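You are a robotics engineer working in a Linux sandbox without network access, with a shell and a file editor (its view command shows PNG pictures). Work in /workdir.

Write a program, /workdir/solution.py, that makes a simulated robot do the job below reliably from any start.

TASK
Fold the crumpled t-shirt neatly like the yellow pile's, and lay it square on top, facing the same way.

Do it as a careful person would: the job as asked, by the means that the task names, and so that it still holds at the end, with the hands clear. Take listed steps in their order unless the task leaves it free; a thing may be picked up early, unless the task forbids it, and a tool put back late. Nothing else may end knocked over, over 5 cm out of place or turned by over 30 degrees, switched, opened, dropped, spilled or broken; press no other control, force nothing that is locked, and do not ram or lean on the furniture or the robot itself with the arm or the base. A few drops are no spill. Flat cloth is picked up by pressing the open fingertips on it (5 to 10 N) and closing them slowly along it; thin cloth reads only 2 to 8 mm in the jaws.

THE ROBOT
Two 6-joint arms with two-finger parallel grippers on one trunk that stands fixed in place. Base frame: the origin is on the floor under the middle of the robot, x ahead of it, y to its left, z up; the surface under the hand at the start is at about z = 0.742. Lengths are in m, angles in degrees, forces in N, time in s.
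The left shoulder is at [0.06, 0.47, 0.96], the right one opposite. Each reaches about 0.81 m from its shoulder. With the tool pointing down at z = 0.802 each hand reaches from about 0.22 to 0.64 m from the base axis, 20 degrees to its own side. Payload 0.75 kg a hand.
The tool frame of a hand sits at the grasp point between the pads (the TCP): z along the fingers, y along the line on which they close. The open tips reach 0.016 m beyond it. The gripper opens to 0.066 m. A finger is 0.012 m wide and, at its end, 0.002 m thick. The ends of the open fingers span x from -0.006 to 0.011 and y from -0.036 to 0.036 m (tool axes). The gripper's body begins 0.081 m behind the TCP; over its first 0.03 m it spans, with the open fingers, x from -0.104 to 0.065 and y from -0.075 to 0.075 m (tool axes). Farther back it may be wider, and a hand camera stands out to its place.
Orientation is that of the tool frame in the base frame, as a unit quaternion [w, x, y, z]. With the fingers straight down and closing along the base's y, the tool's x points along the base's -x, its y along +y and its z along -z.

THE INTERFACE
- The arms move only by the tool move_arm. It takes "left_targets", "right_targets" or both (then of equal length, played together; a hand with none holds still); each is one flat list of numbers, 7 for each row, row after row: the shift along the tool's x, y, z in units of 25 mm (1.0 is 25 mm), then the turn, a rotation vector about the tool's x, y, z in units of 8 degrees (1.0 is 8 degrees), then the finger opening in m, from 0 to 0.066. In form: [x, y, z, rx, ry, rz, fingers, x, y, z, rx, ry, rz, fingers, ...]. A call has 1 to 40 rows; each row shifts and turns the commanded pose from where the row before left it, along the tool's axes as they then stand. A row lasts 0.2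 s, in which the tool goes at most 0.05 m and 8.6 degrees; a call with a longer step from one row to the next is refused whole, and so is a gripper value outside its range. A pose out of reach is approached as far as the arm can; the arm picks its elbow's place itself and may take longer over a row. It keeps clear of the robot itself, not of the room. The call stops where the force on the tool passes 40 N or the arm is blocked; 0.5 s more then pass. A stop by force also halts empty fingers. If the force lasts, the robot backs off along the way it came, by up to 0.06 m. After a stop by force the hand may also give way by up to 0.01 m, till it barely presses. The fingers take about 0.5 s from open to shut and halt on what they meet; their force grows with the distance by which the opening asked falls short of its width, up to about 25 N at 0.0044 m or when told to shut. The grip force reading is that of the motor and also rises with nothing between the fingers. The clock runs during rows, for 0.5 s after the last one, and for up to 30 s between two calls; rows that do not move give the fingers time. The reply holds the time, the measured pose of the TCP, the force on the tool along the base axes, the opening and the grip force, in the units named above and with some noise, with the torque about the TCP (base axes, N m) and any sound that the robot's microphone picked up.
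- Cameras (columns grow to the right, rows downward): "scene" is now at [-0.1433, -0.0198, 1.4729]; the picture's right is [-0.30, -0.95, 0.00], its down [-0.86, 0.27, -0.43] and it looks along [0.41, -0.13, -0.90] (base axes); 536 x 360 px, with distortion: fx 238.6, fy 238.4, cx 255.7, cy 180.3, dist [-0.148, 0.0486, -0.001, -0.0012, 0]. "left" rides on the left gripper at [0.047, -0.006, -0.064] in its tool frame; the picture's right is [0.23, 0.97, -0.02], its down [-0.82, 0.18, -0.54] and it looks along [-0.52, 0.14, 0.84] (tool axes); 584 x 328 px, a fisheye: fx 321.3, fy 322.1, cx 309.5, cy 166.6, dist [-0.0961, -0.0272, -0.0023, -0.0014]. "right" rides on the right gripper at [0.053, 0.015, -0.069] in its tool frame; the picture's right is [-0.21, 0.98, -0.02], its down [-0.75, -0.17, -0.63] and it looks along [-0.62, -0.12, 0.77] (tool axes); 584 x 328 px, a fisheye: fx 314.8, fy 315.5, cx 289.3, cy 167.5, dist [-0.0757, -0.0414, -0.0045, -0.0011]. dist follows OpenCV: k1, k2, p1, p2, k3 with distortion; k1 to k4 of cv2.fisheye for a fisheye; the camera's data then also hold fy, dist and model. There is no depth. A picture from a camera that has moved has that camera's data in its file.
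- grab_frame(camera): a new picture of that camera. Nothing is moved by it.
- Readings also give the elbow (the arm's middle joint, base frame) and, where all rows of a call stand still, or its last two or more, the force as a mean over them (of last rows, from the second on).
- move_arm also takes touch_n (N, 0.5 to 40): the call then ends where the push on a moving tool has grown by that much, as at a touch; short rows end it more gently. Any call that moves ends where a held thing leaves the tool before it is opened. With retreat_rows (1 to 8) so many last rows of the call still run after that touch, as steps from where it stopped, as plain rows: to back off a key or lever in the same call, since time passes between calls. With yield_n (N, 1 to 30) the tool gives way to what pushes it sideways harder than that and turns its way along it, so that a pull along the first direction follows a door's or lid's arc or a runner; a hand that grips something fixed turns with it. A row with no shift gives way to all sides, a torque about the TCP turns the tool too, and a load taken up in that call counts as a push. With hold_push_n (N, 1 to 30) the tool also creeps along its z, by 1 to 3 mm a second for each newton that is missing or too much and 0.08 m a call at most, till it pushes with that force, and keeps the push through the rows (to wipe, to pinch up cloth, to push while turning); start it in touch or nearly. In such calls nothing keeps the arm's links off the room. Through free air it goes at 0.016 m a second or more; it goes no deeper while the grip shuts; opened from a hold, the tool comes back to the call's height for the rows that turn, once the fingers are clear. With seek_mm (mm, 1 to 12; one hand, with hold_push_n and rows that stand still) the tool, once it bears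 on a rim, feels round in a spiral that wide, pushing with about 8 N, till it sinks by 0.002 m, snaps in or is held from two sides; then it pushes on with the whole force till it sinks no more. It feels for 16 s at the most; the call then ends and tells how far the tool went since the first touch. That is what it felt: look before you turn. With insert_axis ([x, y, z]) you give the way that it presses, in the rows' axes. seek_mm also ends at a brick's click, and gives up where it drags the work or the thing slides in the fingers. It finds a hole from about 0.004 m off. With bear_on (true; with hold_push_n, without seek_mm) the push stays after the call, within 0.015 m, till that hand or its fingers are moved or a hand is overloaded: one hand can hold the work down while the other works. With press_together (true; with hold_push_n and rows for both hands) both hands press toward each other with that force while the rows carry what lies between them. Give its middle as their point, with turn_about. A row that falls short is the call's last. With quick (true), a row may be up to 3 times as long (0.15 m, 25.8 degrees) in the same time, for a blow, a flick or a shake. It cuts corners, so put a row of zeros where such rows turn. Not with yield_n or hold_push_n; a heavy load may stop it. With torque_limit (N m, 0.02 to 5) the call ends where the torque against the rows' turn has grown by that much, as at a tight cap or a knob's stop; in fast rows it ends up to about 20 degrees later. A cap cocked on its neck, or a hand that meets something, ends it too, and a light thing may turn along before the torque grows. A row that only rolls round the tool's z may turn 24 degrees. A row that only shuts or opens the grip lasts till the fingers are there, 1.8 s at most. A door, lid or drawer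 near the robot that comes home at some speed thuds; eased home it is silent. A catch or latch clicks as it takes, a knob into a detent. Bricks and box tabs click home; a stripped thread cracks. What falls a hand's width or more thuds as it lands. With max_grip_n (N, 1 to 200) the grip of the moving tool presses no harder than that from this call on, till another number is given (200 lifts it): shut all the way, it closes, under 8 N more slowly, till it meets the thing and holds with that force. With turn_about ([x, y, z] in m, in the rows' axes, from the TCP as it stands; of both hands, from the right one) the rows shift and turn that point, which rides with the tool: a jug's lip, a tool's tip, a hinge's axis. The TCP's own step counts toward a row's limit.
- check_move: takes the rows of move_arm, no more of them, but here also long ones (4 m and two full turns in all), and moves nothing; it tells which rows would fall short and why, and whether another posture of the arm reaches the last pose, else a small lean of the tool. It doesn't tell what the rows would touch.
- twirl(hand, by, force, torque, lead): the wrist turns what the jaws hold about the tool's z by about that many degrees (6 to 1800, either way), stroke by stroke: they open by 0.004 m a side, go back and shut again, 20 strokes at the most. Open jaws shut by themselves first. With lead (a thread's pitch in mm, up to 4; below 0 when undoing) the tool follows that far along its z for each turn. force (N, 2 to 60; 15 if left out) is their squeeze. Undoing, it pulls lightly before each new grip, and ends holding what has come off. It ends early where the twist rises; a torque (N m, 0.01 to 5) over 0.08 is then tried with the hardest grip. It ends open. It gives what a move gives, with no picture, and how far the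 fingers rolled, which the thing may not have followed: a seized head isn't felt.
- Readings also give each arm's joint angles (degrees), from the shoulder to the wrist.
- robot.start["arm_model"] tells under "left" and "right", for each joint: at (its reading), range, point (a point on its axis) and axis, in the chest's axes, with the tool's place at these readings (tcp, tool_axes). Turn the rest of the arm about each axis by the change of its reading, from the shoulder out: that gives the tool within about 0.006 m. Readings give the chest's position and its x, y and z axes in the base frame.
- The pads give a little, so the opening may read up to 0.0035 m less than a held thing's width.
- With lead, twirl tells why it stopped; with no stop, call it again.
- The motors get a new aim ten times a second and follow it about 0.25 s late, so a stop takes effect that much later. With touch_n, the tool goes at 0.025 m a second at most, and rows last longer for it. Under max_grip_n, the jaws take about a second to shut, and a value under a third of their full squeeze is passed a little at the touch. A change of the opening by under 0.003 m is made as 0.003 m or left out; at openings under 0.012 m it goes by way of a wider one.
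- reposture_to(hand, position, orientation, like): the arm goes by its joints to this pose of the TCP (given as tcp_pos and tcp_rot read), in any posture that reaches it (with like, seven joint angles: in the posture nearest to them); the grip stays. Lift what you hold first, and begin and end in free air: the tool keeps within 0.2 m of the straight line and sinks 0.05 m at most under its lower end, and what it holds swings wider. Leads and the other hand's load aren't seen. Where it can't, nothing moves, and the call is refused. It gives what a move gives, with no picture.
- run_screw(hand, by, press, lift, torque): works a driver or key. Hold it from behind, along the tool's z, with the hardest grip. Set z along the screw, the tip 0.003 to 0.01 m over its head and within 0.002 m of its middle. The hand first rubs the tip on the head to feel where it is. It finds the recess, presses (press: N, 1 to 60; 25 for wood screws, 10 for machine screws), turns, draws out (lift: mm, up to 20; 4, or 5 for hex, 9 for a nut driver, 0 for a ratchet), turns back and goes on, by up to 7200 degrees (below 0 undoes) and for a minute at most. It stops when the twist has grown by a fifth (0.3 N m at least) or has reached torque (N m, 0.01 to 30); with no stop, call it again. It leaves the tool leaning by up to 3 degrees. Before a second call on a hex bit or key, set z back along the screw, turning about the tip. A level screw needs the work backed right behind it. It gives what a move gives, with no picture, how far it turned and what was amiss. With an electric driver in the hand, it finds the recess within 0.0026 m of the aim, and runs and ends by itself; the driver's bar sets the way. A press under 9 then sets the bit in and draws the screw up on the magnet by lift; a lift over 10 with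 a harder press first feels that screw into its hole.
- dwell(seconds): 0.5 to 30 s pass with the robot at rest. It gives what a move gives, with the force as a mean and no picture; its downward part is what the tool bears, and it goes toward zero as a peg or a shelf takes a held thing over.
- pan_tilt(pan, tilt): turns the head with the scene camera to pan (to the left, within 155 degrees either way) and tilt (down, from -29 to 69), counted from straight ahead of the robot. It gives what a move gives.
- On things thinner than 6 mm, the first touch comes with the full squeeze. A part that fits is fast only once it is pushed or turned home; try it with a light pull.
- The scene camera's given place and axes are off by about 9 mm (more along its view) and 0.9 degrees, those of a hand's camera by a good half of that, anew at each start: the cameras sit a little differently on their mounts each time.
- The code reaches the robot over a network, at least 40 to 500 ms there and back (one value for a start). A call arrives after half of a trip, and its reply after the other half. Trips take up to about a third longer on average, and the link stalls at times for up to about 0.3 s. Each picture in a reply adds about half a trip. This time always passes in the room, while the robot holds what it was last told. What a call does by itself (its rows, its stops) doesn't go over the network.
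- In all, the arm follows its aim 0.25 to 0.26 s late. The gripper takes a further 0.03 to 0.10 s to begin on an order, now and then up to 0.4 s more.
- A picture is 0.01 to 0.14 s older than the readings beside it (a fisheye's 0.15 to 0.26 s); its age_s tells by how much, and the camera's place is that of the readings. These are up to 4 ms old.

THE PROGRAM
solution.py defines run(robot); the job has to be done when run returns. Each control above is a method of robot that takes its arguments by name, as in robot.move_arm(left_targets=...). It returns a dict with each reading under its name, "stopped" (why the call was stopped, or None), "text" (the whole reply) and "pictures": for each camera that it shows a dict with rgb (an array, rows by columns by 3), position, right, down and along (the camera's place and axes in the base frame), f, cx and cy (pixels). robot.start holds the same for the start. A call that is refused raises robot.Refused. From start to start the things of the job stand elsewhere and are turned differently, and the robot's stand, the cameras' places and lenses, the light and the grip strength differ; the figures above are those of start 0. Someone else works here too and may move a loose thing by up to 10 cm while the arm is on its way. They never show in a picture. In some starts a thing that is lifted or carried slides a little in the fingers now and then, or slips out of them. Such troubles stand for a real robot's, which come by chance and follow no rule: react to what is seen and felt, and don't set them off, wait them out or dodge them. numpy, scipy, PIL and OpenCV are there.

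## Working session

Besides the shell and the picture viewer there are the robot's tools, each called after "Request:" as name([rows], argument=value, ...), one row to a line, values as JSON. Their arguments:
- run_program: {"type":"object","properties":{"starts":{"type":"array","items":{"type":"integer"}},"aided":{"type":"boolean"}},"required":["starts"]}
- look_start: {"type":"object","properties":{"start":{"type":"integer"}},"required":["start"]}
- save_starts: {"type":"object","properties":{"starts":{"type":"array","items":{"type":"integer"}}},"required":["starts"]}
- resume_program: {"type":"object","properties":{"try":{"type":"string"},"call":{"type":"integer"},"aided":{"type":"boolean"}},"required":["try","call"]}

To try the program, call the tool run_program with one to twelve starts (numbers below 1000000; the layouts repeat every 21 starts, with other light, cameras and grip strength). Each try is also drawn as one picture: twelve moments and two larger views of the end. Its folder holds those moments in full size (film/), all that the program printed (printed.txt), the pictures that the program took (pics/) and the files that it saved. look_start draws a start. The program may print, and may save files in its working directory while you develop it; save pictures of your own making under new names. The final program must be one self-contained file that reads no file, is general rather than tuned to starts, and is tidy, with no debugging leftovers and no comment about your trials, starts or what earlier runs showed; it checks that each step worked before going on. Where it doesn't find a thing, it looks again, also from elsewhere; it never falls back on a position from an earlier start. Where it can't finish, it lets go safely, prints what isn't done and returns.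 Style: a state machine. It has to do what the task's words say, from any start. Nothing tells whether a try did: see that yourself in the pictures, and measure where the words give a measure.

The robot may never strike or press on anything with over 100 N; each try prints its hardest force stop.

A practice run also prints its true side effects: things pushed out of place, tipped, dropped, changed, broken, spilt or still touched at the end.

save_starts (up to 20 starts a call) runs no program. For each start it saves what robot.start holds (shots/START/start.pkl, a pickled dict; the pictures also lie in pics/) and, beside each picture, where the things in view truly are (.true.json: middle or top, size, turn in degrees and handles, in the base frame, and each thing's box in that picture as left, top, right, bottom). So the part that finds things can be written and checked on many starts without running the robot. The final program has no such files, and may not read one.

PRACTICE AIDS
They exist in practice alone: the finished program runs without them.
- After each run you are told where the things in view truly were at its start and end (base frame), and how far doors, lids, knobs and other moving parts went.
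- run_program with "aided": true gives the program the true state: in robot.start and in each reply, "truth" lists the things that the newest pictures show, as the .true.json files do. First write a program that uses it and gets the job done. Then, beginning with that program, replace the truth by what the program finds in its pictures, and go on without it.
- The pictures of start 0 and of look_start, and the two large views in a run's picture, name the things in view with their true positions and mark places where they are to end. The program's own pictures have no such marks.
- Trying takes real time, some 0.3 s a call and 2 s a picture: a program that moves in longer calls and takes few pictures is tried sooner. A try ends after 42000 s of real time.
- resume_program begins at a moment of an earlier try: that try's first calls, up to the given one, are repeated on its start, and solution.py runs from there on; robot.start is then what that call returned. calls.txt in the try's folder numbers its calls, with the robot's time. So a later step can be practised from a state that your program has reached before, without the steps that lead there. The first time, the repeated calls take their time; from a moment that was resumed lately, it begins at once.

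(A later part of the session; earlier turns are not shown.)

```bash
cd /workdir && cat src/30_cloth.py src/35_push.py
```

```text
# ---------------------------------------------------------------- the table from above

CELL = 0.0025
GRID = np.stack(np.meshgrid(np.arange(0.12, 1.0, CELL), np.arange(-0.82, 0.72, CELL), indexing="ij"), -1)


def cells_to_xy(cells):
    """Base-frame places of OpenCV (column, row) points of a top view."""
    return GRID[0, 0] + np.reshape(cells, (-1, 2))[:, ::-1] * CELL


def filled(polygon):
    cells = np.round((np.asarray(polygon) - GRID[0, 0])[:, ::-1] / CELL).astype(np.int32)
    return cv2.fillPoly(np.zeros(GRID.shape[:2], np.uint8), [cells], 1) > 0


def grown(mask, cells):
    change = cv2.dilate if cells > 0 else cv2.erode
    return change(mask.astype(np.uint8), disc(abs(cells))) > 0


def blobs(mask, least_area):
    """Connected parts, the largest first."""
    labels, count = ndimage.label(mask)
    sizes = np.bincount(labels.ravel(), minlength=count + 1)[1:] * CELL ** 2
    return [labels == i + 1 for i in np.argsort(-sizes) if sizes[i] >= least_area]


def outline_of(mask):
    contours, _ = cv2.findContours(mask.astype(np.uint8), cv2.RETR_EXTERNAL, cv2.CHAIN_APPROX_NONE)
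    return cells_to_xy(max(contours, key=len))


def hull_of(points):
    return cv2.convexHull(np.asarray(points, np.float32))[:, 0].astype(float)


def area_of(mask):
    return mask.sum() * CELL ** 2


class TopView:
    """A scene picture redrawn on a level plane, sorted by colour."""

    def __init__(self, cam, z):
        self.cam, self.z = cam, z
        uv = project(cam, np.dstack([GRID, np.full(GRID.shape[:2], z)])).astype(np.float32)
        self.rgb = cv2.GaussianBlur(cv2.remap(cam["rgb"].astype(np.float32), uv[..., 0], uv[..., 1], cv2.INTER_LINEAR), (0, 0), 0.7)
        r, g, b = np.moveaxis(self.rgb / (self.rgb.sum(2, keepdims=True) + 15), 2, 0)
        mats = blobs(grown(grown((b - r > 0.06) & (self.rgb[..., 2] > 0.7 * np.percentile(self.rgb[..., 2], 60)), -2), 2), 0.03)
        if not mats:
            raise Setback("the table is not in view")
        mat = np.any(mats, axis=0)
        self.table = filled(hull_of(GRID[mat]))
        warm = (r - b > 0.09) & (g - b > 0.055) & grown(self.table, 4)
        if not warm.any():
            raise Setback("no shirt is in view")
        self.red = (r > 1.35 * np.median(r[warm] / g[warm]) * g) & (r - b > 0.09)
        self.yellow = warm & ~self.red
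        dim = self.rgb[..., 0] < 0.72 * np.median(self.rgb[warm][:, 0])
        self.dark = dim & ~warm & ~self.red & (b - g < np.median((b - g)[mat]) - 0.035)

    def cloth(self, leave_out=None):
        """Pieces of yellow cloth with their prints, the largest first."""
        yellow = self.yellow if leave_out is None else self.yellow & ~leave_out
        pieces = []
        for blob in blobs(grown(grown(yellow, -2), 2), 0.006):
            inside = filled(hull_of(outline_of(blob)))
            printed = grown(grown((self.red | self.dark) & inside, -2), 3) & inside
            piece = ndimage.binary_fill_holes(blob | printed | (yellow & grown(blob, 2)))
            pieces.append(blobs(piece, 0)[0])
        return pieces

    def prints(self, cloth):
        """The chest prints on some cloth, each as a frame at its sun, facing the collar, and the mask of its hills."""
        found = []
        for blob in blobs(self.red & cloth, 0.0003):
            sun = np.array(cv2.minEnclosingCircle(GRID[blob].astype(np.float32))[0])
            hills = blobs(self.dark & grown(cloth, -3) & (np.linalg.norm(GRID - sun, axis=2) < 0.1), 0.0012)
            if hills:
                found.append((Frame(sun, heading(sun - GRID[hills[0]].mean(0))), hills[0]))
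        return found

    def seen_at(self, points, z):
        """Where points of height z appear in this view."""
        eye = self.cam["position"]
        return eye[:2] + (np.asarray(points) - eye[:2]) * (eye[2] - self.z) / (eye[2] - z)


# ---------------------------------------------------------------- the pile

# A folded shirt's top in its own frame (toward the collar, to its left), up to scale.
FOLDED_SIZE = np.array([0.231, 0.191])
FOLDED_HALF = [(0.087, 0.0), (0.101, 0.052), (0.091, 0.064), (0.083, 0.089), (-0.105, 0.089), (-0.115, 0.075)]
FOLDED_OUTLINE = np.array(FOLDED_HALF + [(u, -v) for u, v in FOLDED_HALF[:0:-1]])
PRINT_SUN = np.array([-0.009, 0.0])
PRINT_HILLS = np.array([(-0.074, 0.056), (-0.029, 0.028), (-0.029, 0.014), (-0.048, -0.003), (-0.027, -0.02), (-0.074, -0.059)])


def resampled(polygon, spacing):
    closed = np.vstack([polygon, polygon[:1]])
    return np.vstack([np.linspace(a, b, int(np.linalg.norm(b - a) / spacing) + 1, endpoint=False)
                      for a, b in zip(closed, closed[1:])])


def depth_map(mask):
    """A function that tells how far inside the mask points lie (negative: outside)."""
    inner, outer = (cv2.distanceTransform(m.astype(np.uint8), cv2.DIST_L2, 5) for m in (mask, ~mask))
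    depth = np.where(mask, inner - 0.5, 0.5 - outer).astype(float) * CELL
    return lambda points: ndimage.map_coordinates(depth, ((np.atleast_2d(points) - GRID[0, 0]) / CELL).T, order=1, mode="nearest")


class Box(Frame):
    """A rectangle on the table; its size is length, width."""

    def __init__(self, centre, facing, size):
        super().__init__(centre, facing)
        self.size = np.asarray(size, float)
        self.corners = self.place(self.size / 2 * [(1, 1), (-1, 1), (-1, -1), (1, -1)])

    def cover(self, view, low, high):
        """The part of a view taken up by this rectangle between two heights."""
        return filled(hull_of(np.vstack([view.seen_at(self.corners, low), view.seen_at(self.corners, high)])))


def find_piles(view):
    """The folded shirts whose print and outline show in a view of their tops' plane, the clearest first."""
    pieces = view.cloth()
    if not pieces:
        return []
    cloth = np.any(pieces, axis=0)
    in_cloth = depth_map(cloth)
    rim, ridge = resampled(FOLDED_OUTLINE, 0.01), resampled(PRINT_HILLS, 0.008)
    outward = np.array([unit(v) for v in np.roll(rim, -1, 0) - np.roll(rim, 1, 0)]) @ turn2(-90).T
    found = []
    for sun, hills in view.prints(cloth):
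        in_hills = depth_map(hills)
        skyline = outward @ turn2(sun.facing).T @ unit(sun.centre - view.cam["position"][:2]) > 0.15

        def misses(x):
            top, scale = Frame(x[:2], np.degrees(x[2])), x[3]
            depth = in_cloth(top.place(scale * rim))
            return np.r_[np.where(skyline, depth, np.minimum(depth, 0)), in_hills(top.place(scale * ridge)),
                         4 * (top.place(scale * PRINT_SUN) - sun.centre)]

        fit = least_squares(misses, [*sun.centre, np.radians(sun.facing), 1.0], loss="cauchy", f_scale=0.003, x_scale=[1, 1, 10, 10])
        misfit = np.minimum(np.abs(fit.fun), 0.01).mean()
        if misfit < 0.003 and 0.85 < fit.x[3] < 1.15:
            found.append((misfit, Box(fit.x[:2], np.degrees(fit.x[2]), fit.x[3] * FOLDED_SIZE)))
    return [pile for _, pile in sorted(found, key=lambda f: f[0])]


# ---------------------------------------------------------------- the loose shirt

# A flat t-shirt in its own frame (from the hem to the collar, to its side), up to scale and shear.
SHIRT_LENGTH = 0.41
HEM, ARMPIT, CUFF, SHOULDER_SEAM = (0.0, 0.145), (0.215, 0.145), (0.255, 0.225), (0.365, 0.135)
SHIRT_HALF = [HEM, ARMPIT, (0.205, 0.18), CUFF, (0.32, 0.18), SHOULDER_SEAM, (0.395, 0.065), (SHIRT_LENGTH, 0.052)]
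SHIRT_OUTLINE = resampled(np.array(SHIRT_HALF + [(0.398, 0.0)] + [(u, -v) for u, v in SHIRT_HALF[::-1]]), 0.025)
SHIRT_MIDDLE, SHIRT_SUN, SHIRT_AREA = np.array([0.205, 0.0]), np.array([0.299, 0.0]), 0.128
RAYS = np.array([direction(a) for a in np.arange(0, 360, 4)])


def radii(starts, ends):
    """How far each ray from the origin goes until it has crossed the last of these segments."""
    edge = ends - starts
    cross = np.outer(RAYS[:, 0], edge[:, 1]) - np.outer(RAYS[:, 1], edge[:, 0]) + 1e-12
    reach = (starts[:, 0] * edge[:, 1] - starts[:, 1] * edge[:, 0]) / cross
    share = (np.outer(RAYS[:, 1], starts[:, 0]) - np.outer(RAYS[:, 0], starts[:, 1])) / cross
    return np.where((share >= -1e-6) & (share <= 1 + 1e-6), reach, 0).max(1)


def past_crease(points, crease):
    return (np.asarray(points) - SHIRT_MIDDLE) @ direction(np.degrees(crease[0])) - crease[1]


def creased(points, crease):
    """Shirt points about its middle, with all that lies past a crease (angle, distance) turned over."""
    over = np.maximum(past_crease(points, crease), 0)
    return np.asarray(points) - SHIRT_MIDDLE - 2 * np.multiply.outer(over, direction(np.degrees(crease[0])))


def creased_edges(crease):
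    """The segments that bound a shirt with one crease."""
    past = past_crease(SHIRT_OUTLINE, crease)
    cuts = np.flatnonzero(past * np.roll(past, -1) < 0)
    share = (past[cuts] / (past[cuts] - np.roll(past, -1)[cuts]))[:, None]
    on_crease = SHIRT_OUTLINE[cuts] * (1 - share) + np.roll(SHIRT_OUTLINE, -1, 0)[cuts] * share
    loop, chord = creased(np.insert(SHIRT_OUTLINE, cuts + 1, on_crease, axis=0), crease), on_crease - SHIRT_MIDDLE
    return np.vstack([loop, chord]), np.vstack([np.roll(loop, -1, 0), np.roll(chord, -1, 0)])


def profile_centre(starts, ends):
    centre = starts.mean(0)
    for _ in range(3):
        r = radii(starts - centre, ends - centre)
        centre = centre + 2 / 3 * (r ** 3) @ RAYS / (r ** 2).sum()
    return centre


@functools.cache
def crease_library():
    creases = [(0.0, 1.0)] + [(a, d) for a in np.radians(np.arange(0, 360, 10)) for d in np.arange(0.008, 0.21, 0.016)]
    library = []
    for crease in creases:
        starts, ends = creased_edges(crease)
        centre = profile_centre(starts, ends)
        library.append((crease, centre, radii(starts - centre, ends - centre)))
    return library


class Lie:
    """One reading of how the shirt lies: its place, turn, stretch and shear, and one crease."""

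    def __init__(self, x):
        self.x, self.crease, self.cost = x, x[6:8], 0.0
        self.axes = turn2(np.degrees(x[2])) @ np.array([[1 + x[3], x[5]], [x[5], 1 + x[4]]])

    def place(self, points):
        return self.x[:2] + creased(points, self.crease) @ self.axes.T

    def clearance(self, point):
        """How far a point of the shirt lies from the layer across the crease (negative: overlapped)."""
        twin = np.asarray(point) - 2 * past_crease(point, self.crease) * direction(np.degrees(self.crease[0]))
        return -cv2.pointPolygonTest(SHIRT_OUTLINE.astype(np.float32), tuple(float(v) for v in twin), True)


def read_lies(outline, sun):
    """Readings of the shirt's outline (and of its print's sun, if seen), the best first."""
    rim, library = outline[::3], crease_library()
    centre = profile_centre(rim, np.roll(rim, -1, 0))
    seen = radii(rim - centre, np.roll(rim, -1, 0) - centre)
    profiles = np.array([profile for _, _, profile in library])
    suns = np.array([creased(SHIRT_SUN, crease) - middle for crease, middle, _ in library])
    shrink = np.clip(seen.mean() / profiles.mean(1), 0.92, 1.02)[:, None]
    step = 360 / len(RAYS)
    rough = np.array([np.abs(np.roll(seen, -k) - shrink * profiles).mean(1) for k in range(len(RAYS))])
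    if sun is not None:
        rough += 0.08 * np.array([np.linalg.norm(centre + suns @ turn2(k * step).T - sun, axis=1) for k in range(len(RAYS))])

    def misses(x):
        lie = Lie(x)
        starts, ends = (x[:2] - centre + p @ lie.axes.T for p in creased_edges(lie.crease))
        print_miss = np.zeros(2) if sun is None else (lie.place(SHIRT_SUN) - sun) / 0.008
        return np.r_[(radii(starts, ends) - seen) / 0.006, np.tile(print_miss, 3), np.tile((x[3:6] + [0.01, 0.02, 0]) / 0.045, 4)]

    def guess(turn, entry):
        crease, middle, _ = library[entry]
        return Lie(np.array([*(centre - turn2(turn * step) @ middle), np.radians(turn * step), -0.02, -0.02, 0, *crease]))

    marks = np.array([HEM, CUFF, np.multiply(HEM, [1, -1]), np.multiply(CUFF, [1, -1])])
    guesses = [guess(int(rough[:, 0].argmin()), 0)]
    for index in np.argsort(rough, axis=None)[:600]:
        new = guess(*np.unravel_index(index, rough.shape))
        if len(guesses) < 14 and all(np.abs(new.place(marks) - old.place(marks)).max() > 0.07 for old in guesses):
            guesses.append(new)
    lies = []
    for first in guesses:
        fit = least_squares(misses, first.x, loss="soft_l1", x_scale=[1, 1, 5, 5, 5, 5, 8, 1], max_nfev=20, ftol=1e-3)
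        lies.append(Lie(fit.x))
        lies[-1].cost = fit.cost
    return sorted(lies, key=lambda lie: lie.cost)


# Places to pinch along one side of the shirt; None where that part doesn't lie free.
Side = collections.namedtuple("Side", "shoulder cuff hem")


class Shirt:
    """The loose shirt as a top view shows it."""

    def __init__(self, view, mask):
        self.mask, self.outline, self.area, self.depth = mask, outline_of(mask), area_of(mask), depth_map(mask)
        self.sun = next((sun for sun, _ in view.prints(mask)), None)

    def just_inside(self, point, inset=0.018):
        cloth = GRID[self.mask]
        return point + inset * unit(cloth[np.linalg.norm(cloth - point, axis=1) < 0.05].mean(0) - point)

    def far_end(self, origin):
        return self.just_inside(self.outline[np.linalg.norm(self.outline - origin, axis=1).argmax()])

    def corners(self):
        """Places just inside the outline's corners, the sharpest first."""
        share = cv2.filter2D(self.mask.astype(np.float32), -1, disc(12) / disc(12).sum())
        bluntness = share[tuple(np.round((self.outline - GRID[0, 0]) / CELL).astype(int).T)]
        tips = []
        for point in self.outline[np.argsort(bluntness)]:
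            if len(tips) < 5 and all(np.linalg.norm(point - tip) > 0.07 for tip in tips):
                tips.append(point)
        return [self.just_inside(tip) for tip in tips]

    def side_corners(self):
        """The two of the sharpest corners that lie farthest to either side, the left one first."""
        pairs = itertools.combinations(self.corners()[:3], 2)
        pair = max(pairs, key=lambda p: 2 * abs(p[0][1] - p[1][1]) + np.linalg.norm(p[0] - p[1]))
        return sorted(pair, key=lambda corner: -corner[1])

    def sides(self):
        """Both sides, if the outline can be read. Laying the shirt out from the first one brings its print up."""
        if self.area < 0.48 * SHIRT_AREA:
            return []
        lie, flat = read_lies(self.outline, self.sun and self.sun.centre)[0], self.area > 0.86 * SHIRT_AREA
        if lie.cost > (220 if flat else 140):
            return []
        inner = outline_of(grown(self.mask, -6))

        def free(point, clearance):
            return lie.clearance(point) > clearance and abs(self.depth(lie.place(point))[0]) < 0.035

        def nearest(point):
            return inner[np.linalg.norm(inner - lie.place(point), axis=1).argmin()]

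        def tip(point, inward):
            near = self.outline[np.linalg.norm(self.outline - lie.place(point), axis=1) < 0.07]
            return self.just_inside(near[(near @ (lie.place(point) - lie.place(point + 0.004 * inward))).argmax()], 0.027)

        return [Side(nearest(SHOULDER_SEAM * s) if free(SHOULDER_SEAM * s, -0.03 if flat else 0.02) else None,
                     tip(CUFF * s, [0, -1] * s) if free(CUFF * s, -0.035) else None,
                     tip(HEM * s, [1, -1] * s) if free(HEM * s, -0.035) else None)
                for s in np.array([[1, 1], [1, -1]])[::1 if self.sun else -1]]

    def waist(self, below_collar):
        """The left and right ends of the crease that halves the shirt, if it lies flat with its print up."""
        if self.sun is None or self.area < 0.85 * SHIRT_AREA:
            return None
        hems = np.array([self.outline[(self.sun.local(self.outline) @ [-1, side]).argmax()] for side in (1, -1)])
        body = Frame(hems.mean(0), heading(hems[0] - hems[1]) - 90)
        u, v = body.local(GRID[self.mask]).T
        below_sleeves = v[np.abs(u - 0.36 * u.max()) < CELL]
        left, right = below_sleeves.max(), below_sleeves.min()
        if abs(u.max() - SHIRT_LENGTH) > 0.055 or left - right < 1.85 * HEM[1] or abs(body.local(self.sun.centre)[1]) > 0.035:
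            return None
        return body.place([(u.max() - below_collar, left - 0.018), (u.max() - below_collar, right + 0.018)])

    def halved(self, width):
        """The middle panel of a given width, if the shirt lies folded in half with its print up."""
        if self.sun is None or not 0.42 < self.area / SHIRT_AREA < 0.72:
            return None
        u, v = self.sun.local(self.outline).T
        waist = (u < -0.07) & (np.abs(v) < 0.11)
        if waist.sum() < 30:
            return None
        body = Frame(self.sun.centre, self.sun.facing - np.degrees(np.arctan(np.polyfit(v[waist], u[waist], 1)[0])))
        u, v = body.local(self.outline).T
        low, high = np.median(u[waist]), u[np.abs(v) < width / 2].max()
        if min(v.max(), -v.min()) < 0.9 * HEM[1] or abs(high - low - 0.54 * SHIRT_LENGTH) > 0.03:
            return None
        return Box(body.place([(low + high) / 2, 0]), body.facing, (high - low, width))

    def box(self):
        """The rectangle round a folded shirt, facing its collar, or None if its print doesn't show."""
        if self.sun is None:
            return None
        rim = resampled(hull_of(self.outline), 0.004)
        chords = (np.roll(rim, -8, 0) - rim) @ [1, 1j]
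        square = np.degrees(np.angle((chords ** 4 / np.abs(chords) ** 2).sum())) / 4
        axes = Frame(self.sun.centre, self.sun.facing + wrap(square - self.sun.facing, 90))
        low, high = np.percentile(axes.local(self.outline), [2, 98], axis=0)
        return Box(axes.place((low + high) / 2), wrap(axes.facing), high - low)


# ---------------------------------------------------------------- sliding the pile

class Push:
    """A steady push by the right hand's two fingertips on one side of a box, which takes it to another frame."""

    def __init__(self, box, goal):
        self.box, self.end = box, Box(goal.centre, goal.facing, box.size)
        self.turn = wrap(goal.facing - box.facing)
        way = Frame(box.centre, box.facing + self.turn / 2).local(goal.centre)
        self.length, self.toward = max(np.linalg.norm(way), 1e-4), 90 * round(heading(way) / 90)
        drift = np.radians(heading(way) - self.toward)
        self.depth = box.size[self.toward // 90 % 2] / 2 + 0.005
        # The table's friction has its line of action between the fingertips, so the box stays square to them.
        lever = box.size.prod() / 7 * np.radians(self.turn) / self.length
        self.offset = -self.depth * np.tan(drift) - lever / np.cos(drift)
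        self.strain = max(abs(drift) / np.radians(11), abs(self.offset) / 0.035)

    def after(self, share):
        """The box's frame after a share of the way."""
        centre = self.box.centre + share * turn2((share - 1) * self.turn / 2) @ (self.end.centre - self.box.centre)
        return Frame(centre, self.box.facing + share * self.turn)

    def fingers(self, share, gap=0.0):
        """The fingertips' frame after a share of the way, a gap short of the box."""
        box = self.after(share)
        frame = Frame(box.centre, box.facing + self.toward)
        return Frame(frame.place([-self.depth - gap, self.offset]), frame.facing)

    def cost(self):
        ends = np.array([self.fingers(0, 0.025).centre, self.fingers(1, 0.02).centre])
        beyond = max(0, STAND_EDGE + 0.03 - ends[:, 0].min(), np.linalg.norm(ends - SHOULDER[RIGHT][:2], axis=1).max() - 0.61)
        return 1 + 2 * self.length + 1.2 * self.strain ** 4 + 150 * beyond


def next_push(box, goal, leftmost):
    """The first of the one or two pushes that take a box close to a goal most surely."""
    def cost(first):
        return first.cost() + Push(first.end, goal).cost()

    near = [Frame(goal.centre + 0.008 * direction(a), goal.facing + turn) for a in range(0, 360, 45) for turn in (-4, -2, 0, 2, 4)]
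    single = min((Push(box, stop) for stop in near), key=Push.cost)
    low, high = np.sort([box.centre, goal.centre], axis=0)
    low, high = low - [0.015, 0.06], np.minimum(high + 0.06, [1, max(high[1], leftmost) + 0.01])
    middle = goal.facing + wrap(box.facing - goal.facing) / 2
    firsts = [Push(box, Frame((x, y), middle + turn)) for turn in range(-35, 36, 7)
              for x in np.arange(low[0], high[0], 0.012) for y in np.arange(low[1], high[1], 0.02)]
    first = min((push for push in firsts if push.strain < 1), key=cost, default=single)
    if Push(box, goal).cost() < min(single.cost() + 0.3, cost(first)):
        return Push(box, goal)
    return single if single.cost() < cost(first) else first
```

```bash
cd /workdir && cat src/40_bench.py
```

```text
# ---------------------------------------------------------------- looking, touching, pinching

ROUGH_TABLE_Z, PILE_HEIGHT, FOLDED_HEIGHT = 0.742, 0.04, 0.028
PARKED = {LEFT: waypoint((0.27, 0.52), 1.04, 0, 0, WIDE), RIGHT: waypoint((0.27, -0.60), 1.06, 0, 0, WIDE)}
SIGHTING_PLACES = [{LEFT: (0.30, 0.38), RIGHT: (0.32, -0.48)}, {LEFT: (0.55, 0.33), RIGHT: (0.30, -0.22)},
                   {LEFT: (0.42, 0.30), RIGHT: (0.35, -0.03)}, {LEFT: (0.45, 0.10), RIGHT: (0.52, -0.25)},
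                   {LEFT: (0.29, 0.10), RIGHT: (0.58, -0.48)}]
BRISK = {"speed": 0.4, "quick": True}


class Bench:
    """The robot at the table: what it has measured there and its basic handling of cloth."""

    def __init__(self, robot):
        self.robot, self.arms = robot, Arms(robot)
        self.cam = self.pile = None
        self.table_z = ROUGH_TABLE_Z
        self.empties = dict.fromkeys(HANDS, 0)
        self.skew = 0.0         # how far the right hand's fingertips are turned from where they are read
        self.load = None        # with the shirt on the pile: the pile's frame as seen from that shirt's mark

    def picture(self):
        picture = self.robot.grab_frame(camera="scene")["pictures"]["scene"]
        return {**(self.cam or picture), "rgb": picture["rgb"]}

    def over(self, xy, height, yaw, pitch=0.0, opening=SHUT, roll=0.0):
        return waypoint(xy, self.table_z + height, yaw, pitch, opening, roll)

    def grip(self, hand, xy, yaw=None, pitch=0.0, opening=0.035):
        """The open fingertips set on the table at a place, or None if the hand can't do that."""
        if STAND_EDGE - 0.02 < xy[0] < STAND_EDGE:
            xy = (STAND_EDGE, xy[1])
        pose = stance(hand, at(xy, self.table_z), yaw, pitch)
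        return pose and self.over(xy, 0, *pose, opening)

    def go(self, paths, leeway=0.0, **options):
        """Follows the paths; leeway is how far short of their ends the arms' reach may leave the hands."""
        arms = self.arms
        if not arms.move(paths, **options):
            short = max(np.linalg.norm(arms.tip(hand) - path[-1][:3]) for hand, path in paths.items())
            if arms.reading["stopped"] or short > leeway:
                raise Setback(f"a move fell short ({arms.reading['stopped'] or 'out of reach'})")

    def carry(self, paths, speed=0.15):
        self.go(paths, leeway=0.07, speed=speed, smooth=True)
        if not all(self.arms.holds(hand) for hand in paths):
            raise Setback("the cloth slipped out of the fingers")

    def park(self):
        """Takes the open hands out of the camera's way."""
        goal = self.arms.goal
        away = [hand for hand in HANDS if goal[hand][5] != SHUT and np.linalg.norm(goal[hand][:3] - PARKED[hand][:3]) > 0.01]
        if away:
            self.go({hand: [changed(goal[hand], z=max(goal[hand][2], self.table_z + 0.14)),
                            changed(PARKED[hand], opening=goal[hand][5])] for hand in away}, **BRISK)

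    def find_pile(self):
        """Takes a new picture and finds the pile in it, near where it should be. Tells whether it shows."""
        self.park()
        self.cam = self.picture()
        if self.load:
            mark = self.top_mark()
            piles = [Box(mark.place(self.load.centre), mark.facing + self.load.facing, self.pile.size)] if mark else []
        else:
            piles = find_piles(TopView(self.cam, self.table_z + PILE_HEIGHT))
        piles = [pile for pile in piles if not self.pile or pile.within(self.pile, 0.15, 60)]
        self.pile = piles[0] if piles else self.pile
        return bool(piles)

    def on_pile(self):
        """The cloth at the pile's place, as the last picture shows it at the height of a shirt laid on top."""
        view = TopView(self.cam, self.table_z + PILE_HEIGHT + FOLDED_HEIGHT)
        shirts = [Shirt(view, piece) for piece in view.cloth()]
        return max(shirts, key=lambda shirt: shirt.depth(self.pile.centre)[0], default=None)

    def top_mark(self):
        """A frame that rides with the shirt on the pile: at its print's sun, square to its edges."""
        top = self.on_pile()
        return top and top.sun and Frame(top.sun.centre, top.box().facing)

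    def look(self, thickness=0.006):
        """Finds the pile anew, where it shows. Returns the shirt that lies beside it, or None."""
        self.find_pile()
        if not self.pile:
            raise Setback("the pile is not in view")
        view = TopView(self.cam, self.table_z + thickness)
        pieces = view.cloth(leave_out=grown(self.pile.cover(view, self.table_z, self.table_z + PILE_HEIGHT), 2))
        return Shirt(view, pieces[0]) if pieces else None

    def calibrate(self):
        """Shows the fingertips to the scene camera at several places to find its true pose."""
        self.cam = None
        self.arms.offset = {hand: np.zeros(2) for hand in HANDS}
        self.park()
        empty, sightings = self.picture(), []
        for places in SIGHTING_PLACES:
            self.go({hand: [self.over(xy, 0.115, 0, 0, WIDE)] for hand, xy in places.items()})
            cam = self.picture()
            for hand in HANDS:
                pos, rot = self.arms.read_pose(hand)
                shift = find_fingers(cam, empty["rgb"], pos, rot, self.arms.width(hand))
                if shift is not None:
                    sightings.append((hand, self.arms.tip(hand), project(cam, self.arms.tip(hand)) + shift))
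        if min(sum(s[0] == hand for s in sightings) for hand in HANDS) < 3:
            raise Setback("the fingertips were not seen")
        cam, offset, misfit = fit_camera(empty, sightings)
        if misfit > 2:
            raise Setback("the fingertips' sightings don't agree")
        self.cam, self.arms.offset = cam, offset

    def touch(self, hand, xy, highest, lowest):
        """The height of what lies at a place, by two touches that agree."""
        pose = stance(hand, at(xy, self.table_z + lowest))
        if pose is None:
            raise Setback("a place to touch is out of reach")
        self.go({hand: [self.over(xy, highest + 0.06, *pose, 0.03), self.over(xy, highest, *pose, 0.03)]})
        heights = [np.inf]
        for _ in range(8):
            if self.arms.move({hand: [self.over(xy, lowest, *pose, 0.03)]}, touch_n=4):
                break
            heights.append(self.arms.tip(hand)[2])
            if abs(heights[-1] - heights[-2]) < 0.0015:
                return heights[-1]
        raise Setback("nothing was felt where a surface should be")

    def pinch(self, grips):
        """Presses the open fingertips on the cloth at a waypoint for each hand, and shuts them along it."""
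        arms = self.arms
        # A hand that is truly tilted touches with one fingertip only, so after an empty pinch it is rolled a little.
        grips = {hand: changed(grip, roll=(0, 6, -6)[self.empties[hand] % 3]) for hand, grip in grips.items()}

        def above(hand, lift, correction=(0, 0)):
            grip = grips[hand]
            lower_tip = grip[5] / 2 * abs(tool_pose(hand, grip)[1][2, 1])
            return changed(grip, xy=grip[:2] + correction, z=grip[2] + lower_tip + lift)

        self.go({hand: [above(hand, 0.10)] for hand in grips}, **BRISK)
        self.go({hand: [above(hand, 0.03)] for hand in grips})
        lag = {hand: above(hand, 0.03)[:3] - arms.tip(hand) for hand in grips}
        skid = {hand: 0.003 * direction(bearing(hand, grips[hand])) for hand in grips}
        self.go({hand: [above(hand, 0.003 + lag[hand][2], lag[hand][:2] - skid[hand])] for hand in grips}, speed=0.08)
        still = {hand: arms.goal[hand] for hand in grips}
        shut = {hand: changed(still[hand], opening=SHUT) for hand in grips}
        arms.play([still, still, still, shut, shut, shut], hold_push_n=6)
        arms.resume_from_readings(list(grips))
        for hand in grips:
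            self.empties[hand] = 0 if arms.holds(hand) else self.empties[hand] + 1
        if not all(arms.holds(hand) for hand in grips):
            raise Setback("a pinch came up empty")

    def pull(self):
        """How hard cloth draws the two hands together."""
        arms = self.arms
        return (arms.force(RIGHT) - arms.force(LEFT)) @ unit(arms.tip(LEFT) - arms.tip(RIGHT)) / 2

    def lay(self, end, span, *legs):
        """Lifts cloth that both hands hold and lays it down.

        The hands stay a span apart across the frame `end`, or less if the cloth is taut before that.
        Each leg gives distances ahead of that frame with heights.
        """
        grips = dict(self.arms.goal)
        swing = wrap(end.facing + 90 - heading(grips[LEFT] - grips[RIGHT]))
        apart = min(span, np.linalg.norm(grips[LEFT][:2] - grips[RIGHT][:2]) + 0.04)

        def point(hand, ahead, height):
            place = end.place([ahead, apart / 2 if hand == LEFT else -apart / 2])
            return self.over(place, height, grips[hand][3] + swing)

        self.carry({hand: [changed(grip, z=grip[2] + 0.04), point(hand, *legs[0][0])] for hand, grip in grips.items()}, speed=0.18)
        while apart < span and self.pull() < 7:
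            apart = min(span, apart + 0.04)
            self.carry({hand: [point(hand, *legs[0][0])] for hand in HANDS})
        for leg in legs:
            self.carry({hand: [point(hand, *place) for place in leg] for hand in HANDS})

    def push_pile(self, push):
        """Slides the pile with the flanks of the right hand's open fingers, and learns how askew they are."""
        if push.length > 0.22:
            push = Push(push.box, push.after(0.45))
        middle = push.fingers(0.5)
        half_turns = round((bearing(RIGHT, middle.centre) - middle.facing) / 180)
        pitch = FINGER_TAPER * (-1) ** half_turns if push.toward else 0
        skew = self.skew + 2 * np.sin(np.radians(push.toward))

        def point(share, gap=0.0, height=0.014):
            fingers = push.fingers(share, gap)
            return self.over(fingers.centre, height, fingers.facing - skew + 180 * half_turns, pitch, WIDE)

        self.go({RIGHT: [point(0, 0.028, 0.16)]}, **BRISK)
        self.go({RIGHT: [point(0, 0.028, 0.01)]}, leeway=0.02)
        self.pile = push.end
        self.go({RIGHT: [point(share) for share in np.linspace(0, 1, 9)]}, leeway=0.05, speed=0.12, smooth=True)
        self.go({RIGHT: [point(1, 0.02), point(1, 0.025, 0.15)]}, leeway=0.02)
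        if not self.find_pile():
            raise Setback("the pile was not seen after a push")
        self.skew = np.clip(self.skew + 0.7 * wrap(self.pile.facing - push.end.facing), -9, 9)

    def withdraw(self, hands, opening=None):
        """Draws hands back along their fingers."""
        goal = self.arms.goal
        clear = {hand: goal[hand][:3] - 0.07 * tool_pose(hand, goal[hand])[1][:, 2] for hand in hands}
        self.go({hand: [changed(goal[hand], opening=opening),
                        changed(goal[hand], xy=clear[hand], z=clear[hand][2], opening=opening)] for hand in hands})

    def let_go(self, opening=0.04):
        shut = [hand for hand in HANDS if self.arms.goal[hand][5] == SHUT]
        if shut:
            self.withdraw(shut, opening)

    def set_down(self):
        """Lowers cloth that hangs from the hands onto the free part of the table, and lets go."""
        goal = self.arms.goal
        high = [hand for hand in HANDS if goal[hand][5] == SHUT and goal[hand][2] > self.table_z + 0.16]
        if any(self.arms.holds(hand) for hand in high):
            middle = np.mean([goal[hand][:2] for hand in high], axis=0)
            shift = np.clip(middle, (0.42, 0.08), (0.48, 0.15)) - middle
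            self.arms.move({hand: [changed(goal[hand], xy=goal[hand][:2] + shift, z=self.table_z + 0.08)] for hand in high})
        self.let_go()
```

```bash
cd /workdir && cat src/50_job.py
```

```text
# ---------------------------------------------------------------- the job

# Ways of laying down cloth that hangs from both hands: (distance ahead of where the hands end, height).
DRAPE = np.array([(0.38, 0.37), (0.30, 0.32), (0.18, 0.25), (0.08, 0.14), (0.0, 0.014)])
ZIGZAG = (np.array([(0.20, 0.32), (-0.025, 0.35)]),
          np.array([(-0.01, 0.31), (0.08, 0.23), (0.245, 0.172)]),
          np.array([(0.165, 0.14), (0.11, 0.088), (0.05, 0.038), (0.0, 0.03)]))
DOUBLE_OVER = [(0.23, 0.265), (0.22, 0.225), (0.14, 0.14), (0.05, 0.06), (0.0, 0.022)]
LONG_DRAPE = [(0.425, 0.46), (0.42, 0.39), (0.23, 0.26), (0.11, 0.14), (0.025, 0.03), (0.0, 0.014)]

# Where the halved shirt is pinched, from the middle of its panel, as shares of the pile's length and width.
CREASE = {LEFT: np.array([-0.39, -0.52]), RIGHT: np.array([0.26, -0.48])}
CREASE_OPENING, CREASE_BULGE = 0.052, 0.012

HALVING_PLACE = Frame((0.398, 0.230), -70)      # of the halved shirt's waist
WORK_PLACE = Frame((0.378, -0.127), -14)        # of the pile while both hands have to reach it

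HEAD_POSES = [(-5, 50), (-12, 55), (3, 46)]
FREE_YAW = {LEFT: -40.0, RIGHT: 45.0}
MOST_STEPS, MOST_PUSHES = 110, 12


class Job:
    """The state machine: each state is a method that does one step and returns the next state."""

    def __init__(self, robot):
        self.bench = Bench(robot)
        self.visits = collections.Counter()
        self.surveyed = False
        self.halved = False     # whether the shirt has been folded in half
        self.spreads = 0        # how often in a row the shirt has been laid out by one side
        self.grips = None       # where the next step takes the cloth
        self.home = None        # where the pile belongs
        self.pushes = 0         # how often the pile has been pushed toward its present goal
        self.pile_away = False
        self.stacked = False

    def run(self):
        state = self.survey
        while state:
            self.visits[state.__name__] += 1
            if self.visits.total() > MOST_STEPS:
                raise Failure("it took too many steps")
            try:
                state = state()
            except Setback as setback:
                print(f"{state.__name__}: {setback}")
                state = self.recover

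    @property
    def free_y(self):
        """The table is free to the left of this line."""
        return float(np.clip(self.home.corners[:, 1].max(), -0.17, -0.10))

    def recover(self):
        self.bench.set_down()
        return self.assess if self.surveyed else self.survey

    def survey(self):
        """Calibrates the camera, finds the shirt and the pile, and feels how high the table is."""
        bench = self.bench
        if self.visits["survey"] > 2 * len(HEAD_POSES):
            raise Failure("the shirt and the pile were not found")
        pan, tilt = HEAD_POSES[(self.visits["survey"] - 1) % len(HEAD_POSES)]
        bench.robot.pan_tilt(pan=pan, tilt=tilt)
        bench.calibrate()
        shirt = bench.look()
        if shirt is None:
            raise Setback("the loose shirt is not in view")
        bare = np.array([(0.40, 0.36), (0.30, 0.40), (0.52, 0.38), (0.36, 0.05)])
        bench.table_z = bench.touch(LEFT, bare[np.maximum(shirt.depth(bare), -0.08).argmin()], 0.025, -0.025)
        self.surveyed = True
        return self.assess

    def assess(self):
        """Looks at what the last step has left and chooses the next one."""
        if self.stacked:
            return self.return_pile
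        shirt = self.bench.look(0.013 if self.halved else 0.006)
        if not self.pile_away:
            self.home = self.bench.pile
        if shirt is None:
            return self.inspect
        state = self.halved and self.plan_side_folds(shirt)
        if state:
            return state
        self.halved = False
        return self.return_pile if self.pile_away else self.plan_half_fold(shirt) or self.plan_unfolding(shirt)

    # Unfolding

    def plan_pair(self, left, right):
        """Chooses a grip for each hand at these places. Tells whether both can be taken."""
        if left is None or right is None:
            return False
        swing = wrap(heading(left - right) - 90)
        self.grips = {hand: self.bench.grip(hand, xy, FREE_YAW[hand] + swing) for hand, xy in zip(HANDS, (left, right))}
        return abs(swing) < 110 and np.linalg.norm(left - right) > 0.15 and all(g is not None for g in self.grips.values())

    def plan_unfolding(self, shirt):
        if shirt.area < 0.4 * SHIRT_AREA and self.visits["open_heap"] < 3 and self.plan_pair(*shirt.side_corners()):
            return self.open_heap
        sides = shirt.sides()
        if self.spreads < 5:
            hems = sorted((side.hem for side in sides if side.hem is not None), key=lambda hem: -hem[1])
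            if len(hems) == 2 and self.plan_pair(*hems):
                return self.spread_by_hem
            if any(self.plan_pair(side.shoulder, side.hem) for side in sides):
                return self.spread
        corners = shirt.corners()
        first = self.visits["draw_out"] % 3
        places = [side.shoulder for side in sides if side.shoulder is not None] + corners[first:] + corners[:first]
        for hand, state in ((LEFT, self.draw_out), (RIGHT, self.fetch)):
            for xy in places + [GRID[shirt.mask].mean(0)]:
                self.grips = {hand: self.bench.grip(hand, xy)}
                if self.grips[hand] is not None:
                    return state
        raise Failure("the shirt lies out of reach")

    def lay_out(self, end, span, *legs, opening=0.04):
        self.bench.pinch(self.grips)
        self.halved = False
        self.bench.lay(end, span, *legs)
        self.bench.let_go(opening)
        return self.assess

    def open_heap(self):
        """Lifts the heap by a corner on each side, draws the two apart and lays it down."""
        return self.lay_out(Frame((0.355, 0.16), -20), 0.41, DRAPE * [0.95, 0.92])

    def spread(self):
        """Hangs the shirt from the shoulder and the hem of one side and lays it out flat."""
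        self.spreads += 1
        return self.lay_out(Frame((0.32, self.free_y + 0.24), 0), 0.335, DRAPE)

    def spread_by_hem(self):
        """Hangs the shirt from both ends of its hem and lays it out flat, with the collar ahead."""
        self.spreads += 1
        return self.lay_out(Frame((0.295, self.free_y + 0.31), -15), 0.268, LONG_DRAPE)

    def fetch(self):
        """Brings the shirt to where the left hand reaches it."""
        bench = self.bench
        bench.pinch(self.grips)
        lifted = changed(bench.arms.goal[RIGHT], z=bench.table_z + 0.3)
        bench.carry({RIGHT: [lifted, bench.over((0.42, 0.1), 0.4, 55), bench.over((0.42, 0.1), 0.08, 55)]})
        bench.let_go()
        return self.assess

    def draw_out(self):
        """Hangs the shirt from one corner and trails it along the table, so that the opposite corner lies farthest."""
        bench = self.bench
        self.spreads = 0
        bench.pinch(self.grips)
        lifted = changed(bench.arms.goal[LEFT], z=bench.table_z + 0.1)
        bench.carry({LEFT: [lifted, bench.over((0.44, self.free_y + 0.06), 0.52, -55)]}, speed=0.22)
        bench.carry({LEFT: [bench.over((0.44, self.free_y + 0.55), 0.04, -55)]}, speed=0.22)
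        return self.stretch

    def stretch(self):
        """Takes the trailing corner as well and lays the shirt out between the two."""
        bench = self.bench
        held, shirt = bench.arms.tip(LEFT)[:2], bench.look()
        grip = shirt and bench.grip(RIGHT, shirt.far_end(held), FREE_YAW[RIGHT])
        if grip is None or np.linalg.norm(grip[:2] - held) < 0.2:
            raise Setback("the trailing corner can't be taken")
        self.grips = {RIGHT: grip}
        return self.lay_out(Frame((0.355, 0.16), -20), np.linalg.norm(grip[:2] - held), DRAPE * [0.95, 0.92])

    # Folding

    def plan_half_fold(self, shirt):
        waist = shirt.waist(0.95 * self.bench.pile.size[0])
        if waist is None:
            return None
        facing = heading(waist[0] - waist[1]) - 90
        yaws = {LEFT: facing - 90, RIGHT: facing + 90}
        self.grips = {hand: self.bench.grip(hand, xy, yaws[hand]) for hand, xy in zip(HANDS, waist)}
        if abs(facing) < 50 and all(grip is not None and abs(grip[3] - yaws[hand]) < 32 for hand, grip in self.grips.items()):
            return self.fold_in_half

    def fold_in_half(self):
        """Lifts the shirt by its waist and lays it down with the collar's half on top."""
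        span = np.linalg.norm(self.grips[LEFT][:2] - self.grips[RIGHT][:2]) + 0.008
        self.lay_out(HALVING_PLACE, span, DOUBLE_OVER, opening=0.03)
        self.halved, self.pushes = True, 0
        return self.assess

    def plan_side_folds(self, shirt):
        pile = self.bench.pile
        panel = shirt.halved(pile.size[1])
        if panel is None:
            return None
        self.grips = {hand: self.bench.grip(hand, panel.place(CREASE[hand] * pile.size), panel.facing, pitch, CREASE_OPENING)
                      for hand, pitch in zip(HANDS, (0, -26))}
        if all(grip is not None and abs(grip[3] - panel.facing) < 32 for grip in self.grips.values()):
            return self.fold_onto_pile if self.pile_at(self.work_place(), 0.014, 9) else self.bring_pile

    def fold_onto_pile(self):
        """Lifts the shirt by its right crease, so that this side falls behind it, and lays it on the pile over its left side."""
        pile = self.bench.pile
        span = np.linalg.norm(self.grips[LEFT][:2] - self.grips[RIGHT][:2]) + 0.006
        left, right = (pile.place(CREASE[hand] * pile.size + [0, CREASE_BULGE]) for hand in HANDS)
        end = Frame((left + right) / 2, heading(left - right) - 90)
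        self.pushes = 0
        self.lay_out(end, span, *(leg + [0, PILE_HEIGHT] for leg in ZIGZAG), opening=0.03)
        return self.inspect

    def inspect(self):
        """Checks that the shirt lies square on the pile."""
        bench, pile = self.bench, self.bench.pile
        bench.park()
        bench.cam = bench.picture()
        mark = bench.top_mark()
        if mark is None:
            raise Failure("the print doesn't show")
        bench.load = Frame(mark.local(pile.centre), pile.facing - mark.facing)
        self.stacked, self.pushes = True, 0
        return self.return_pile

    # Moving the pile

    def work_place(self):
        return Frame(WORK_PLACE.centre, np.clip(self.bench.pile.facing, WORK_PLACE.facing - 3, WORK_PLACE.facing + 3))

    def pile_at(self, goal, distance, angle):
        """Whether the pile is near enough to a goal; after many pushes, less near will do."""
        slack = min(1 + max(self.pushes - 3, 0) / 4, 2)
        return self.bench.pile.within(goal, slack * distance, slack * angle)

    def push_toward(self, goal):
        self.pile_away, self.pushes = True, self.pushes + 1
        if self.pushes > MOST_PUSHES:
            raise Failure("the pile doesn't go where it is pushed")
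        self.bench.push_pile(next_push(self.bench.pile, goal, WORK_PLACE.centre[1]))

    def bring_pile(self):
        """Slides the pile to where both hands reach it."""
        self.push_toward(self.work_place())
        return self.assess if self.pile_at(self.work_place(), 0.014, 9) else self.bring_pile

    def return_pile(self):
        """Slides the pile back to its place."""
        if not self.pile_at(self.home, 0.016, 8):
            self.push_toward(self.home)
            return self.return_pile
        self.pile_away = False
        return None if self.stacked else self.assess


def run(robot):
    job = Job(robot)
    try:
        job.run()
    except Failure as failure:
        print(f"The shirt is not folded on the pile: {failure}.")
```

```bash
cd /workdir && ls && ls dev && cat dev/build.sh dev/wrap.py dev/ids.py dev/x1.py dev/sum.sh dev/res.py dev/ed.py
```

```text
__pycache__
dev
m1.png
m2.png
old
pics
runs
shots
solution.py
src
start0
all.py
build.sh
cal_fit.py
cal_model.py
cal_view.py
caldata.pkl
cams005.pkl
close.py
e1.py
e2.py
e3.py
e4.py
e5.py
e6.py
ed.py
el.py
el2.py
end.py
env.py
ex.py
geo.py
grid.py
hm.py
ids.py
lib0.py
mkstate.py
mkvar.py
mock.py
pick.py
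piles.json
res.py
seq.py
show.py
side.py
state.py
sum.sh
t10.py
t11.py
t12.py
t13.py
t14.py
t5.py
t6.py
t7.py
t8.py
t9.py
var.py
viz.py
wrap.py
x1.py
x2.py
#!/bin/bash
# build.sh [experiment.py ...] : src + experiment + logging wrapper
cd /workdir; cat src/*.py "$@" dev/wrap.py > solution.py; python3 -m py_compile solution.py


# ======== practice logging ========
import pickle as _pickle, time as _time, builtins as _bi
np.set_printoptions(precision=3, suppress=True, linewidth=200)
_EV = []
def print(*a, **k):
    with open('log.txt', 'a') as f: _bi.print(*a, file=f)
def note(kind, **k):
    _EV.append(dict(kind=kind, **k)); _pickle.dump(_EV, open('ev.pkl', 'wb'))
class _Proxy:
    def __init__(s, r): s._r = r; s.n = 0; s.truth = None; s.t = r.start.get('t', 0); s.w0 = _time.time()
    def __getattr__(s, name):
        f = getattr(s._r, name)
        if name in ('start', 'Refused'): return f
        def g(**k):
            r = f(**k); s.n += 1; s.t = r.get('t', s.t)
            if name == 'grab_frame':
                s.truth = r.get('truth')
            if name == 'move_arm':
                hs = [h for h in HANDS if h + '_targets' in k]
                odd = [l for l in r['text'].split('\n') if not l.startswith(('left_', 'right_', 'chest', 'head', 't:', 'left joints', 'right joints', 'stops so far'))]
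                print(f"  #{s.n} t={s.t} w={_time.time()-s.w0:.0f} rows={len(k[hs[0]+'_targets'])//7}", {a: b for a, b in k.items() if 'targets' not in a} or '', odd or '')
                for h in hs:
                    A = _ARMS[0]
                    print('      ', h[0], 'goal', A.goal[h][:5], 'err', np.round((np.array(r[h+'_tcp_pos']) - A.sent[h][0]) * 1e3), 'F', r[h+'_ft_force'], 'M', np.round(A.read_pose(h)[1].T @ r[h+'_moment'], 2).tolist(), 'w', r[h+'_gripper_width'], r[h+'_grasp_force'], 'J', [round(j) for j in r.get(h+'_joint angles', [])])
            return {a: b for a, b in r.items() if a != 'truth'}
        return g
_ARMS = []
_ai = Arms.__init__
def _ai2(s, r): _ai(s, r); _ARMS[:] = [s]
Arms.__init__ = _ai2
_bp = Bench.picture
def _bp2(s):
    c = _bp(s)
    if s.cam is not None:
        import sys
        who = '/'.join(sys._getframe(i).f_code.co_name for i in (2, 1))
        print(f'  picture {len(_EV)} call #{s.robot.n} {who}')
        note('pic', who=who, cam=c, zt=s.table_z, ph=PILE_HEIGHT, off=s.arms.offset, truth=s.robot.truth, n=s.robot.n, t=s.robot.t, goal=dict(s.arms.goal), sent=dict(s.arms.sent),
             pile=None if s.pile is None else (s.pile.centre, s.pile.facing, s.pile.size), memo=_memo())
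    return c
Bench.picture = _bp2
_pi = Bench.pinch
def _pi2(s, grips, *a, **k):
    print('  pinch', grips, a, k); note('pinch', grips={h: (g[:2], *g[2:]) for h, g in grips.items()}); return _pi(s, grips, *a, **k)
Bench.pinch = _pi2
_JOB = []
def _memo():
    if not _JOB: return None
    return {k: (('Box', v.centre, v.facing, v.size) if isinstance(v, Box) else v.copy() if hasattr(v, 'copy') else v) for k, v in _JOB[0].__dict__.items() if k not in ('bench', 'grips')}
def _logged(name):
    f = getattr(Job, name)
    def g(s):
        _JOB[:] = [s]; print('STATE', name, 'call', s.bench.robot.n, 'wall', round(_time.time() - s.bench.robot.w0))
        if name in globals().get('LIMITS', {}) and s.visits[name] > LIMITS[name]: raise Failure('dev limit ' + name)
        return f(s)
    g.__name__ = name; setattr(Job, name, g)
import inspect as _in
for _n, _f in list(vars(Job).items()):
    if _in.isfunction(_f) and _f.__code__.co_argcount == 1 and _n not in ('run', 'work_place'): _logged(_n)
_bx = Shirt.box
def _bx2(s):
    b = _bx(s)
    if b: print('BOX', b.centre, round(b.facing, 1), b.size, 'sun', b.local(s.sun.centre), 'fill', round(s.area / b.size.prod(), 3))
    return b
Shirt.box = _bx2
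def truth_of(b, name):
    return [t for t in (b.robot.truth or []) if t['name'].startswith(name)]
_pp = Bench.push_pile
def _pp2(s, p):
    q = p if p.length <= 0.22 else Push(p.box, p.after(0.45))
    try: _pp(s, p)
    finally: print('PUSH', q.toward, round(q.strain, 2), 'len', round(q.length, 2), 'aim', q.end.centre, round(q.end.facing), 'miss', q.end.local(s.pile.centre), round(s.pile.facing - q.end.facing, 1), 'skew', round(s.skew, 1),
                   [(s.pile.local(t['centre'][:2]), round(t['yaw'] + 90 - s.pile.facing)) for t in truth_of(s, 'folded yellow')])
Bench.push_pile = _pp2
_hv = Shirt.halved
def _hv2(s, w):
    b = _hv(s, w); print('HALVED', round(s.area / SHIRT_AREA, 2), b and (b.centre, round(b.facing, 1), b.size, b.local(s.sun.centre))); return b
Shirt.halved = _hv2
_run = run
def run(robot):
    try: _run(_Proxy(robot))
    except Exception:
        import traceback; print(traceback.format_exc()); _bi.print('CRASH')
_IDS = {2386: 0, 2381: 1, 2841: 2, 2405: 3, 2930: 4, 2500: 5, 2892: 6, 2910: 7, 2333: 8, 3140: 9, 2324: 10, 3333: 11, 2319: 12, 2758: 13, 2957: 14, 3066: 15, 2673: 16, 3117: 17, 2559: 18, 2766: 19, 2482: 20}
def which(robot): return _IDS.get(int(robot.start['pictures']['scene']['f'] * 10 + 0.5), -1)
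LIMITS = dict(draw_out=0, spread=1, spread_by_hem=4, fold_onto_pile=2, fold_in_half=3, recover=4, open_heap=2)
_r0 = run
def run(robot):
    s = which(robot)
    ZIGZAG[1][-1, 0] = 0.24
    if s in (0, 2, 5, 12): SMOOTH[:] = [spread_ridge, stroke_ridge]
    elif s in (1, 4, 7, 13): SMOOTH[:] = [stroke_ridge, spread_ridge]
    else:
        SMOOTH[:] = [stroke_ridge]
        ZIGZAG[2][-1] = (0.008, 0.02)
        lg = Bench.let_go
        def let_go(b, opening=0.04):
            if b.arms.goal[RIGHT][1] < -0.15 and b.arms.goal[LEFT][1] < -0.1: opening = 0.06
            lg(b, opening)
        Bench.let_go = let_go
    _r0(robot)
#!/bin/bash
# sum.sh RUN : state sequences and messages
cd /workdir; date
for d in $(ls -dv runs/$1_start*); do echo "== ${d##*start}: $(grep -E '^STATE' $d/log.txt | awk '$2!="assess"{printf "%s ",$2}')"; grep -vE '^(STATE|  )' $d/log.txt | grep -v "pile: stop" | cut -c1-200; done
# res.py RUN [starts] : the packet on the pile at inspection, in the pile's frame
import sys,re; sys.path.insert(0,'/workdir/dev')
from env import *
run=sys.argv[1]; MODE=os.environ.get('MODE','insp')
ds=sorted(glob.glob(f'runs/{run}_start*'),key=lambda d:int(d.split('start')[1]))
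if sys.argv[2:]: ds=[f'runs/{run}_start{s}' for s in sys.argv[2:]]
res=float(os.environ.get('RES',0.0008)); ims=[]
def patch(cam,F,z,hu=0.17,hv=0.15):
    u,v=np.meshgrid(np.arange(hu,-hu,-res),np.arange(hv,-hv,-res),indexing='ij'); P=F.place(np.stack([u,v],-1))
    uv=project(cam,np.dstack([P,np.full(u.shape,z)])).astype(np.float32); im=cv2.remap(np.ascontiguousarray(cam['rgb'][...,::-1]),uv[...,0],uv[...,1],cv2.INTER_CUBIC)
    im=np.clip(im*(230/np.percentile(im,99)),0,255).astype(np.uint8)
    eye=cam['position']
    def px(p,h):
        q=F.local(eye[:2]+(np.atleast_2d(p)-eye[:2])*(eye[2]-z)/(eye[2]-h)); return np.round(np.stack([(hv-q[:,1])/res,(hu-q[:,0])/res],1)).astype(np.int32)
    return im,px
for d in ds:
    ev=pickle.load(open(d+'/ev.pkl','rb')); pics=[(i,e) for i,e in enumerate(ev) if e['kind']=='pic']
    for k,(i,e) in enumerate(pics):
        if 'inspect' not in e['who']: continue
        P=Box(*e['pile']); s=d.split('start')[1]
        if MODE=='half':
            i,e=pics[k-1]; im,px=patch(e['cam'],Frame(HALVING_PLACE.place([0.1,0]),HALVING_PLACE.facing),e['zt']+0.013,0.15,0.26)
            for g in ev[i+1]['grips'].values(): cv2.circle(im,tuple(map(int,px(g[0],e['zt']+0.013)[0])),3,(0,0,0),-1)
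        else:
            im,px=patch(e['cam'],P,e['zt']+0.06); cv2.polylines(im,[px(P.corners,e['zt']+0.055)],True,(255,255,255),1,cv2.LINE_AA)
        for t in e['truth'] or []:
            if 'own_corners' in t:
                for p,c in zip(t['own_corners']+[t['neck']]+t['corners'],[(255,0,0)]*2+[(0,255,0)]*2+[(255,0,255)]+[(0,0,0)]*4): cv2.circle(im,tuple(map(int,px(p[:2],p[2])[0])),2,c,-1)
                if MODE=='insp': print(s,'corners',np.round(P.local(np.array(t['corners'])[:,:2])*1000).astype(int).tolist(),'neck',P.local(t['neck'][:2]),'c',P.local(t['centre'][:2]),'h',round(t['top_z']-e['zt']-0.042,3),t['lies_open'])
        lab(im,f'{s}:{i}#{e["n"]}'); ims.append(im)
sheet(ims,int(os.environ.get('COLS',4)),'m1.png')
def sub(path, old, new):
    path='/workdir/'+path; s=open(path).read(); assert s.count(old)==1, (path, old, s.count(old)); open(path,'w').write(s.replace(old,new))
def cut(path, start, stop, new):
    path='/workdir/'+path; s=open(path).read(); assert s.count(start)==1,(start,s.count(start)); i=s.index(start); j=s.index(stop,i+1) if stop else len(s); open(path,'w').write(s[:i]+new+s[j:])
H,A,K,C,B,J=('src/00_head.py','src/10_arms.py','src/20_camera.py','src/30_cloth.py','src/40_bench.py','src/50_job.py')
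```

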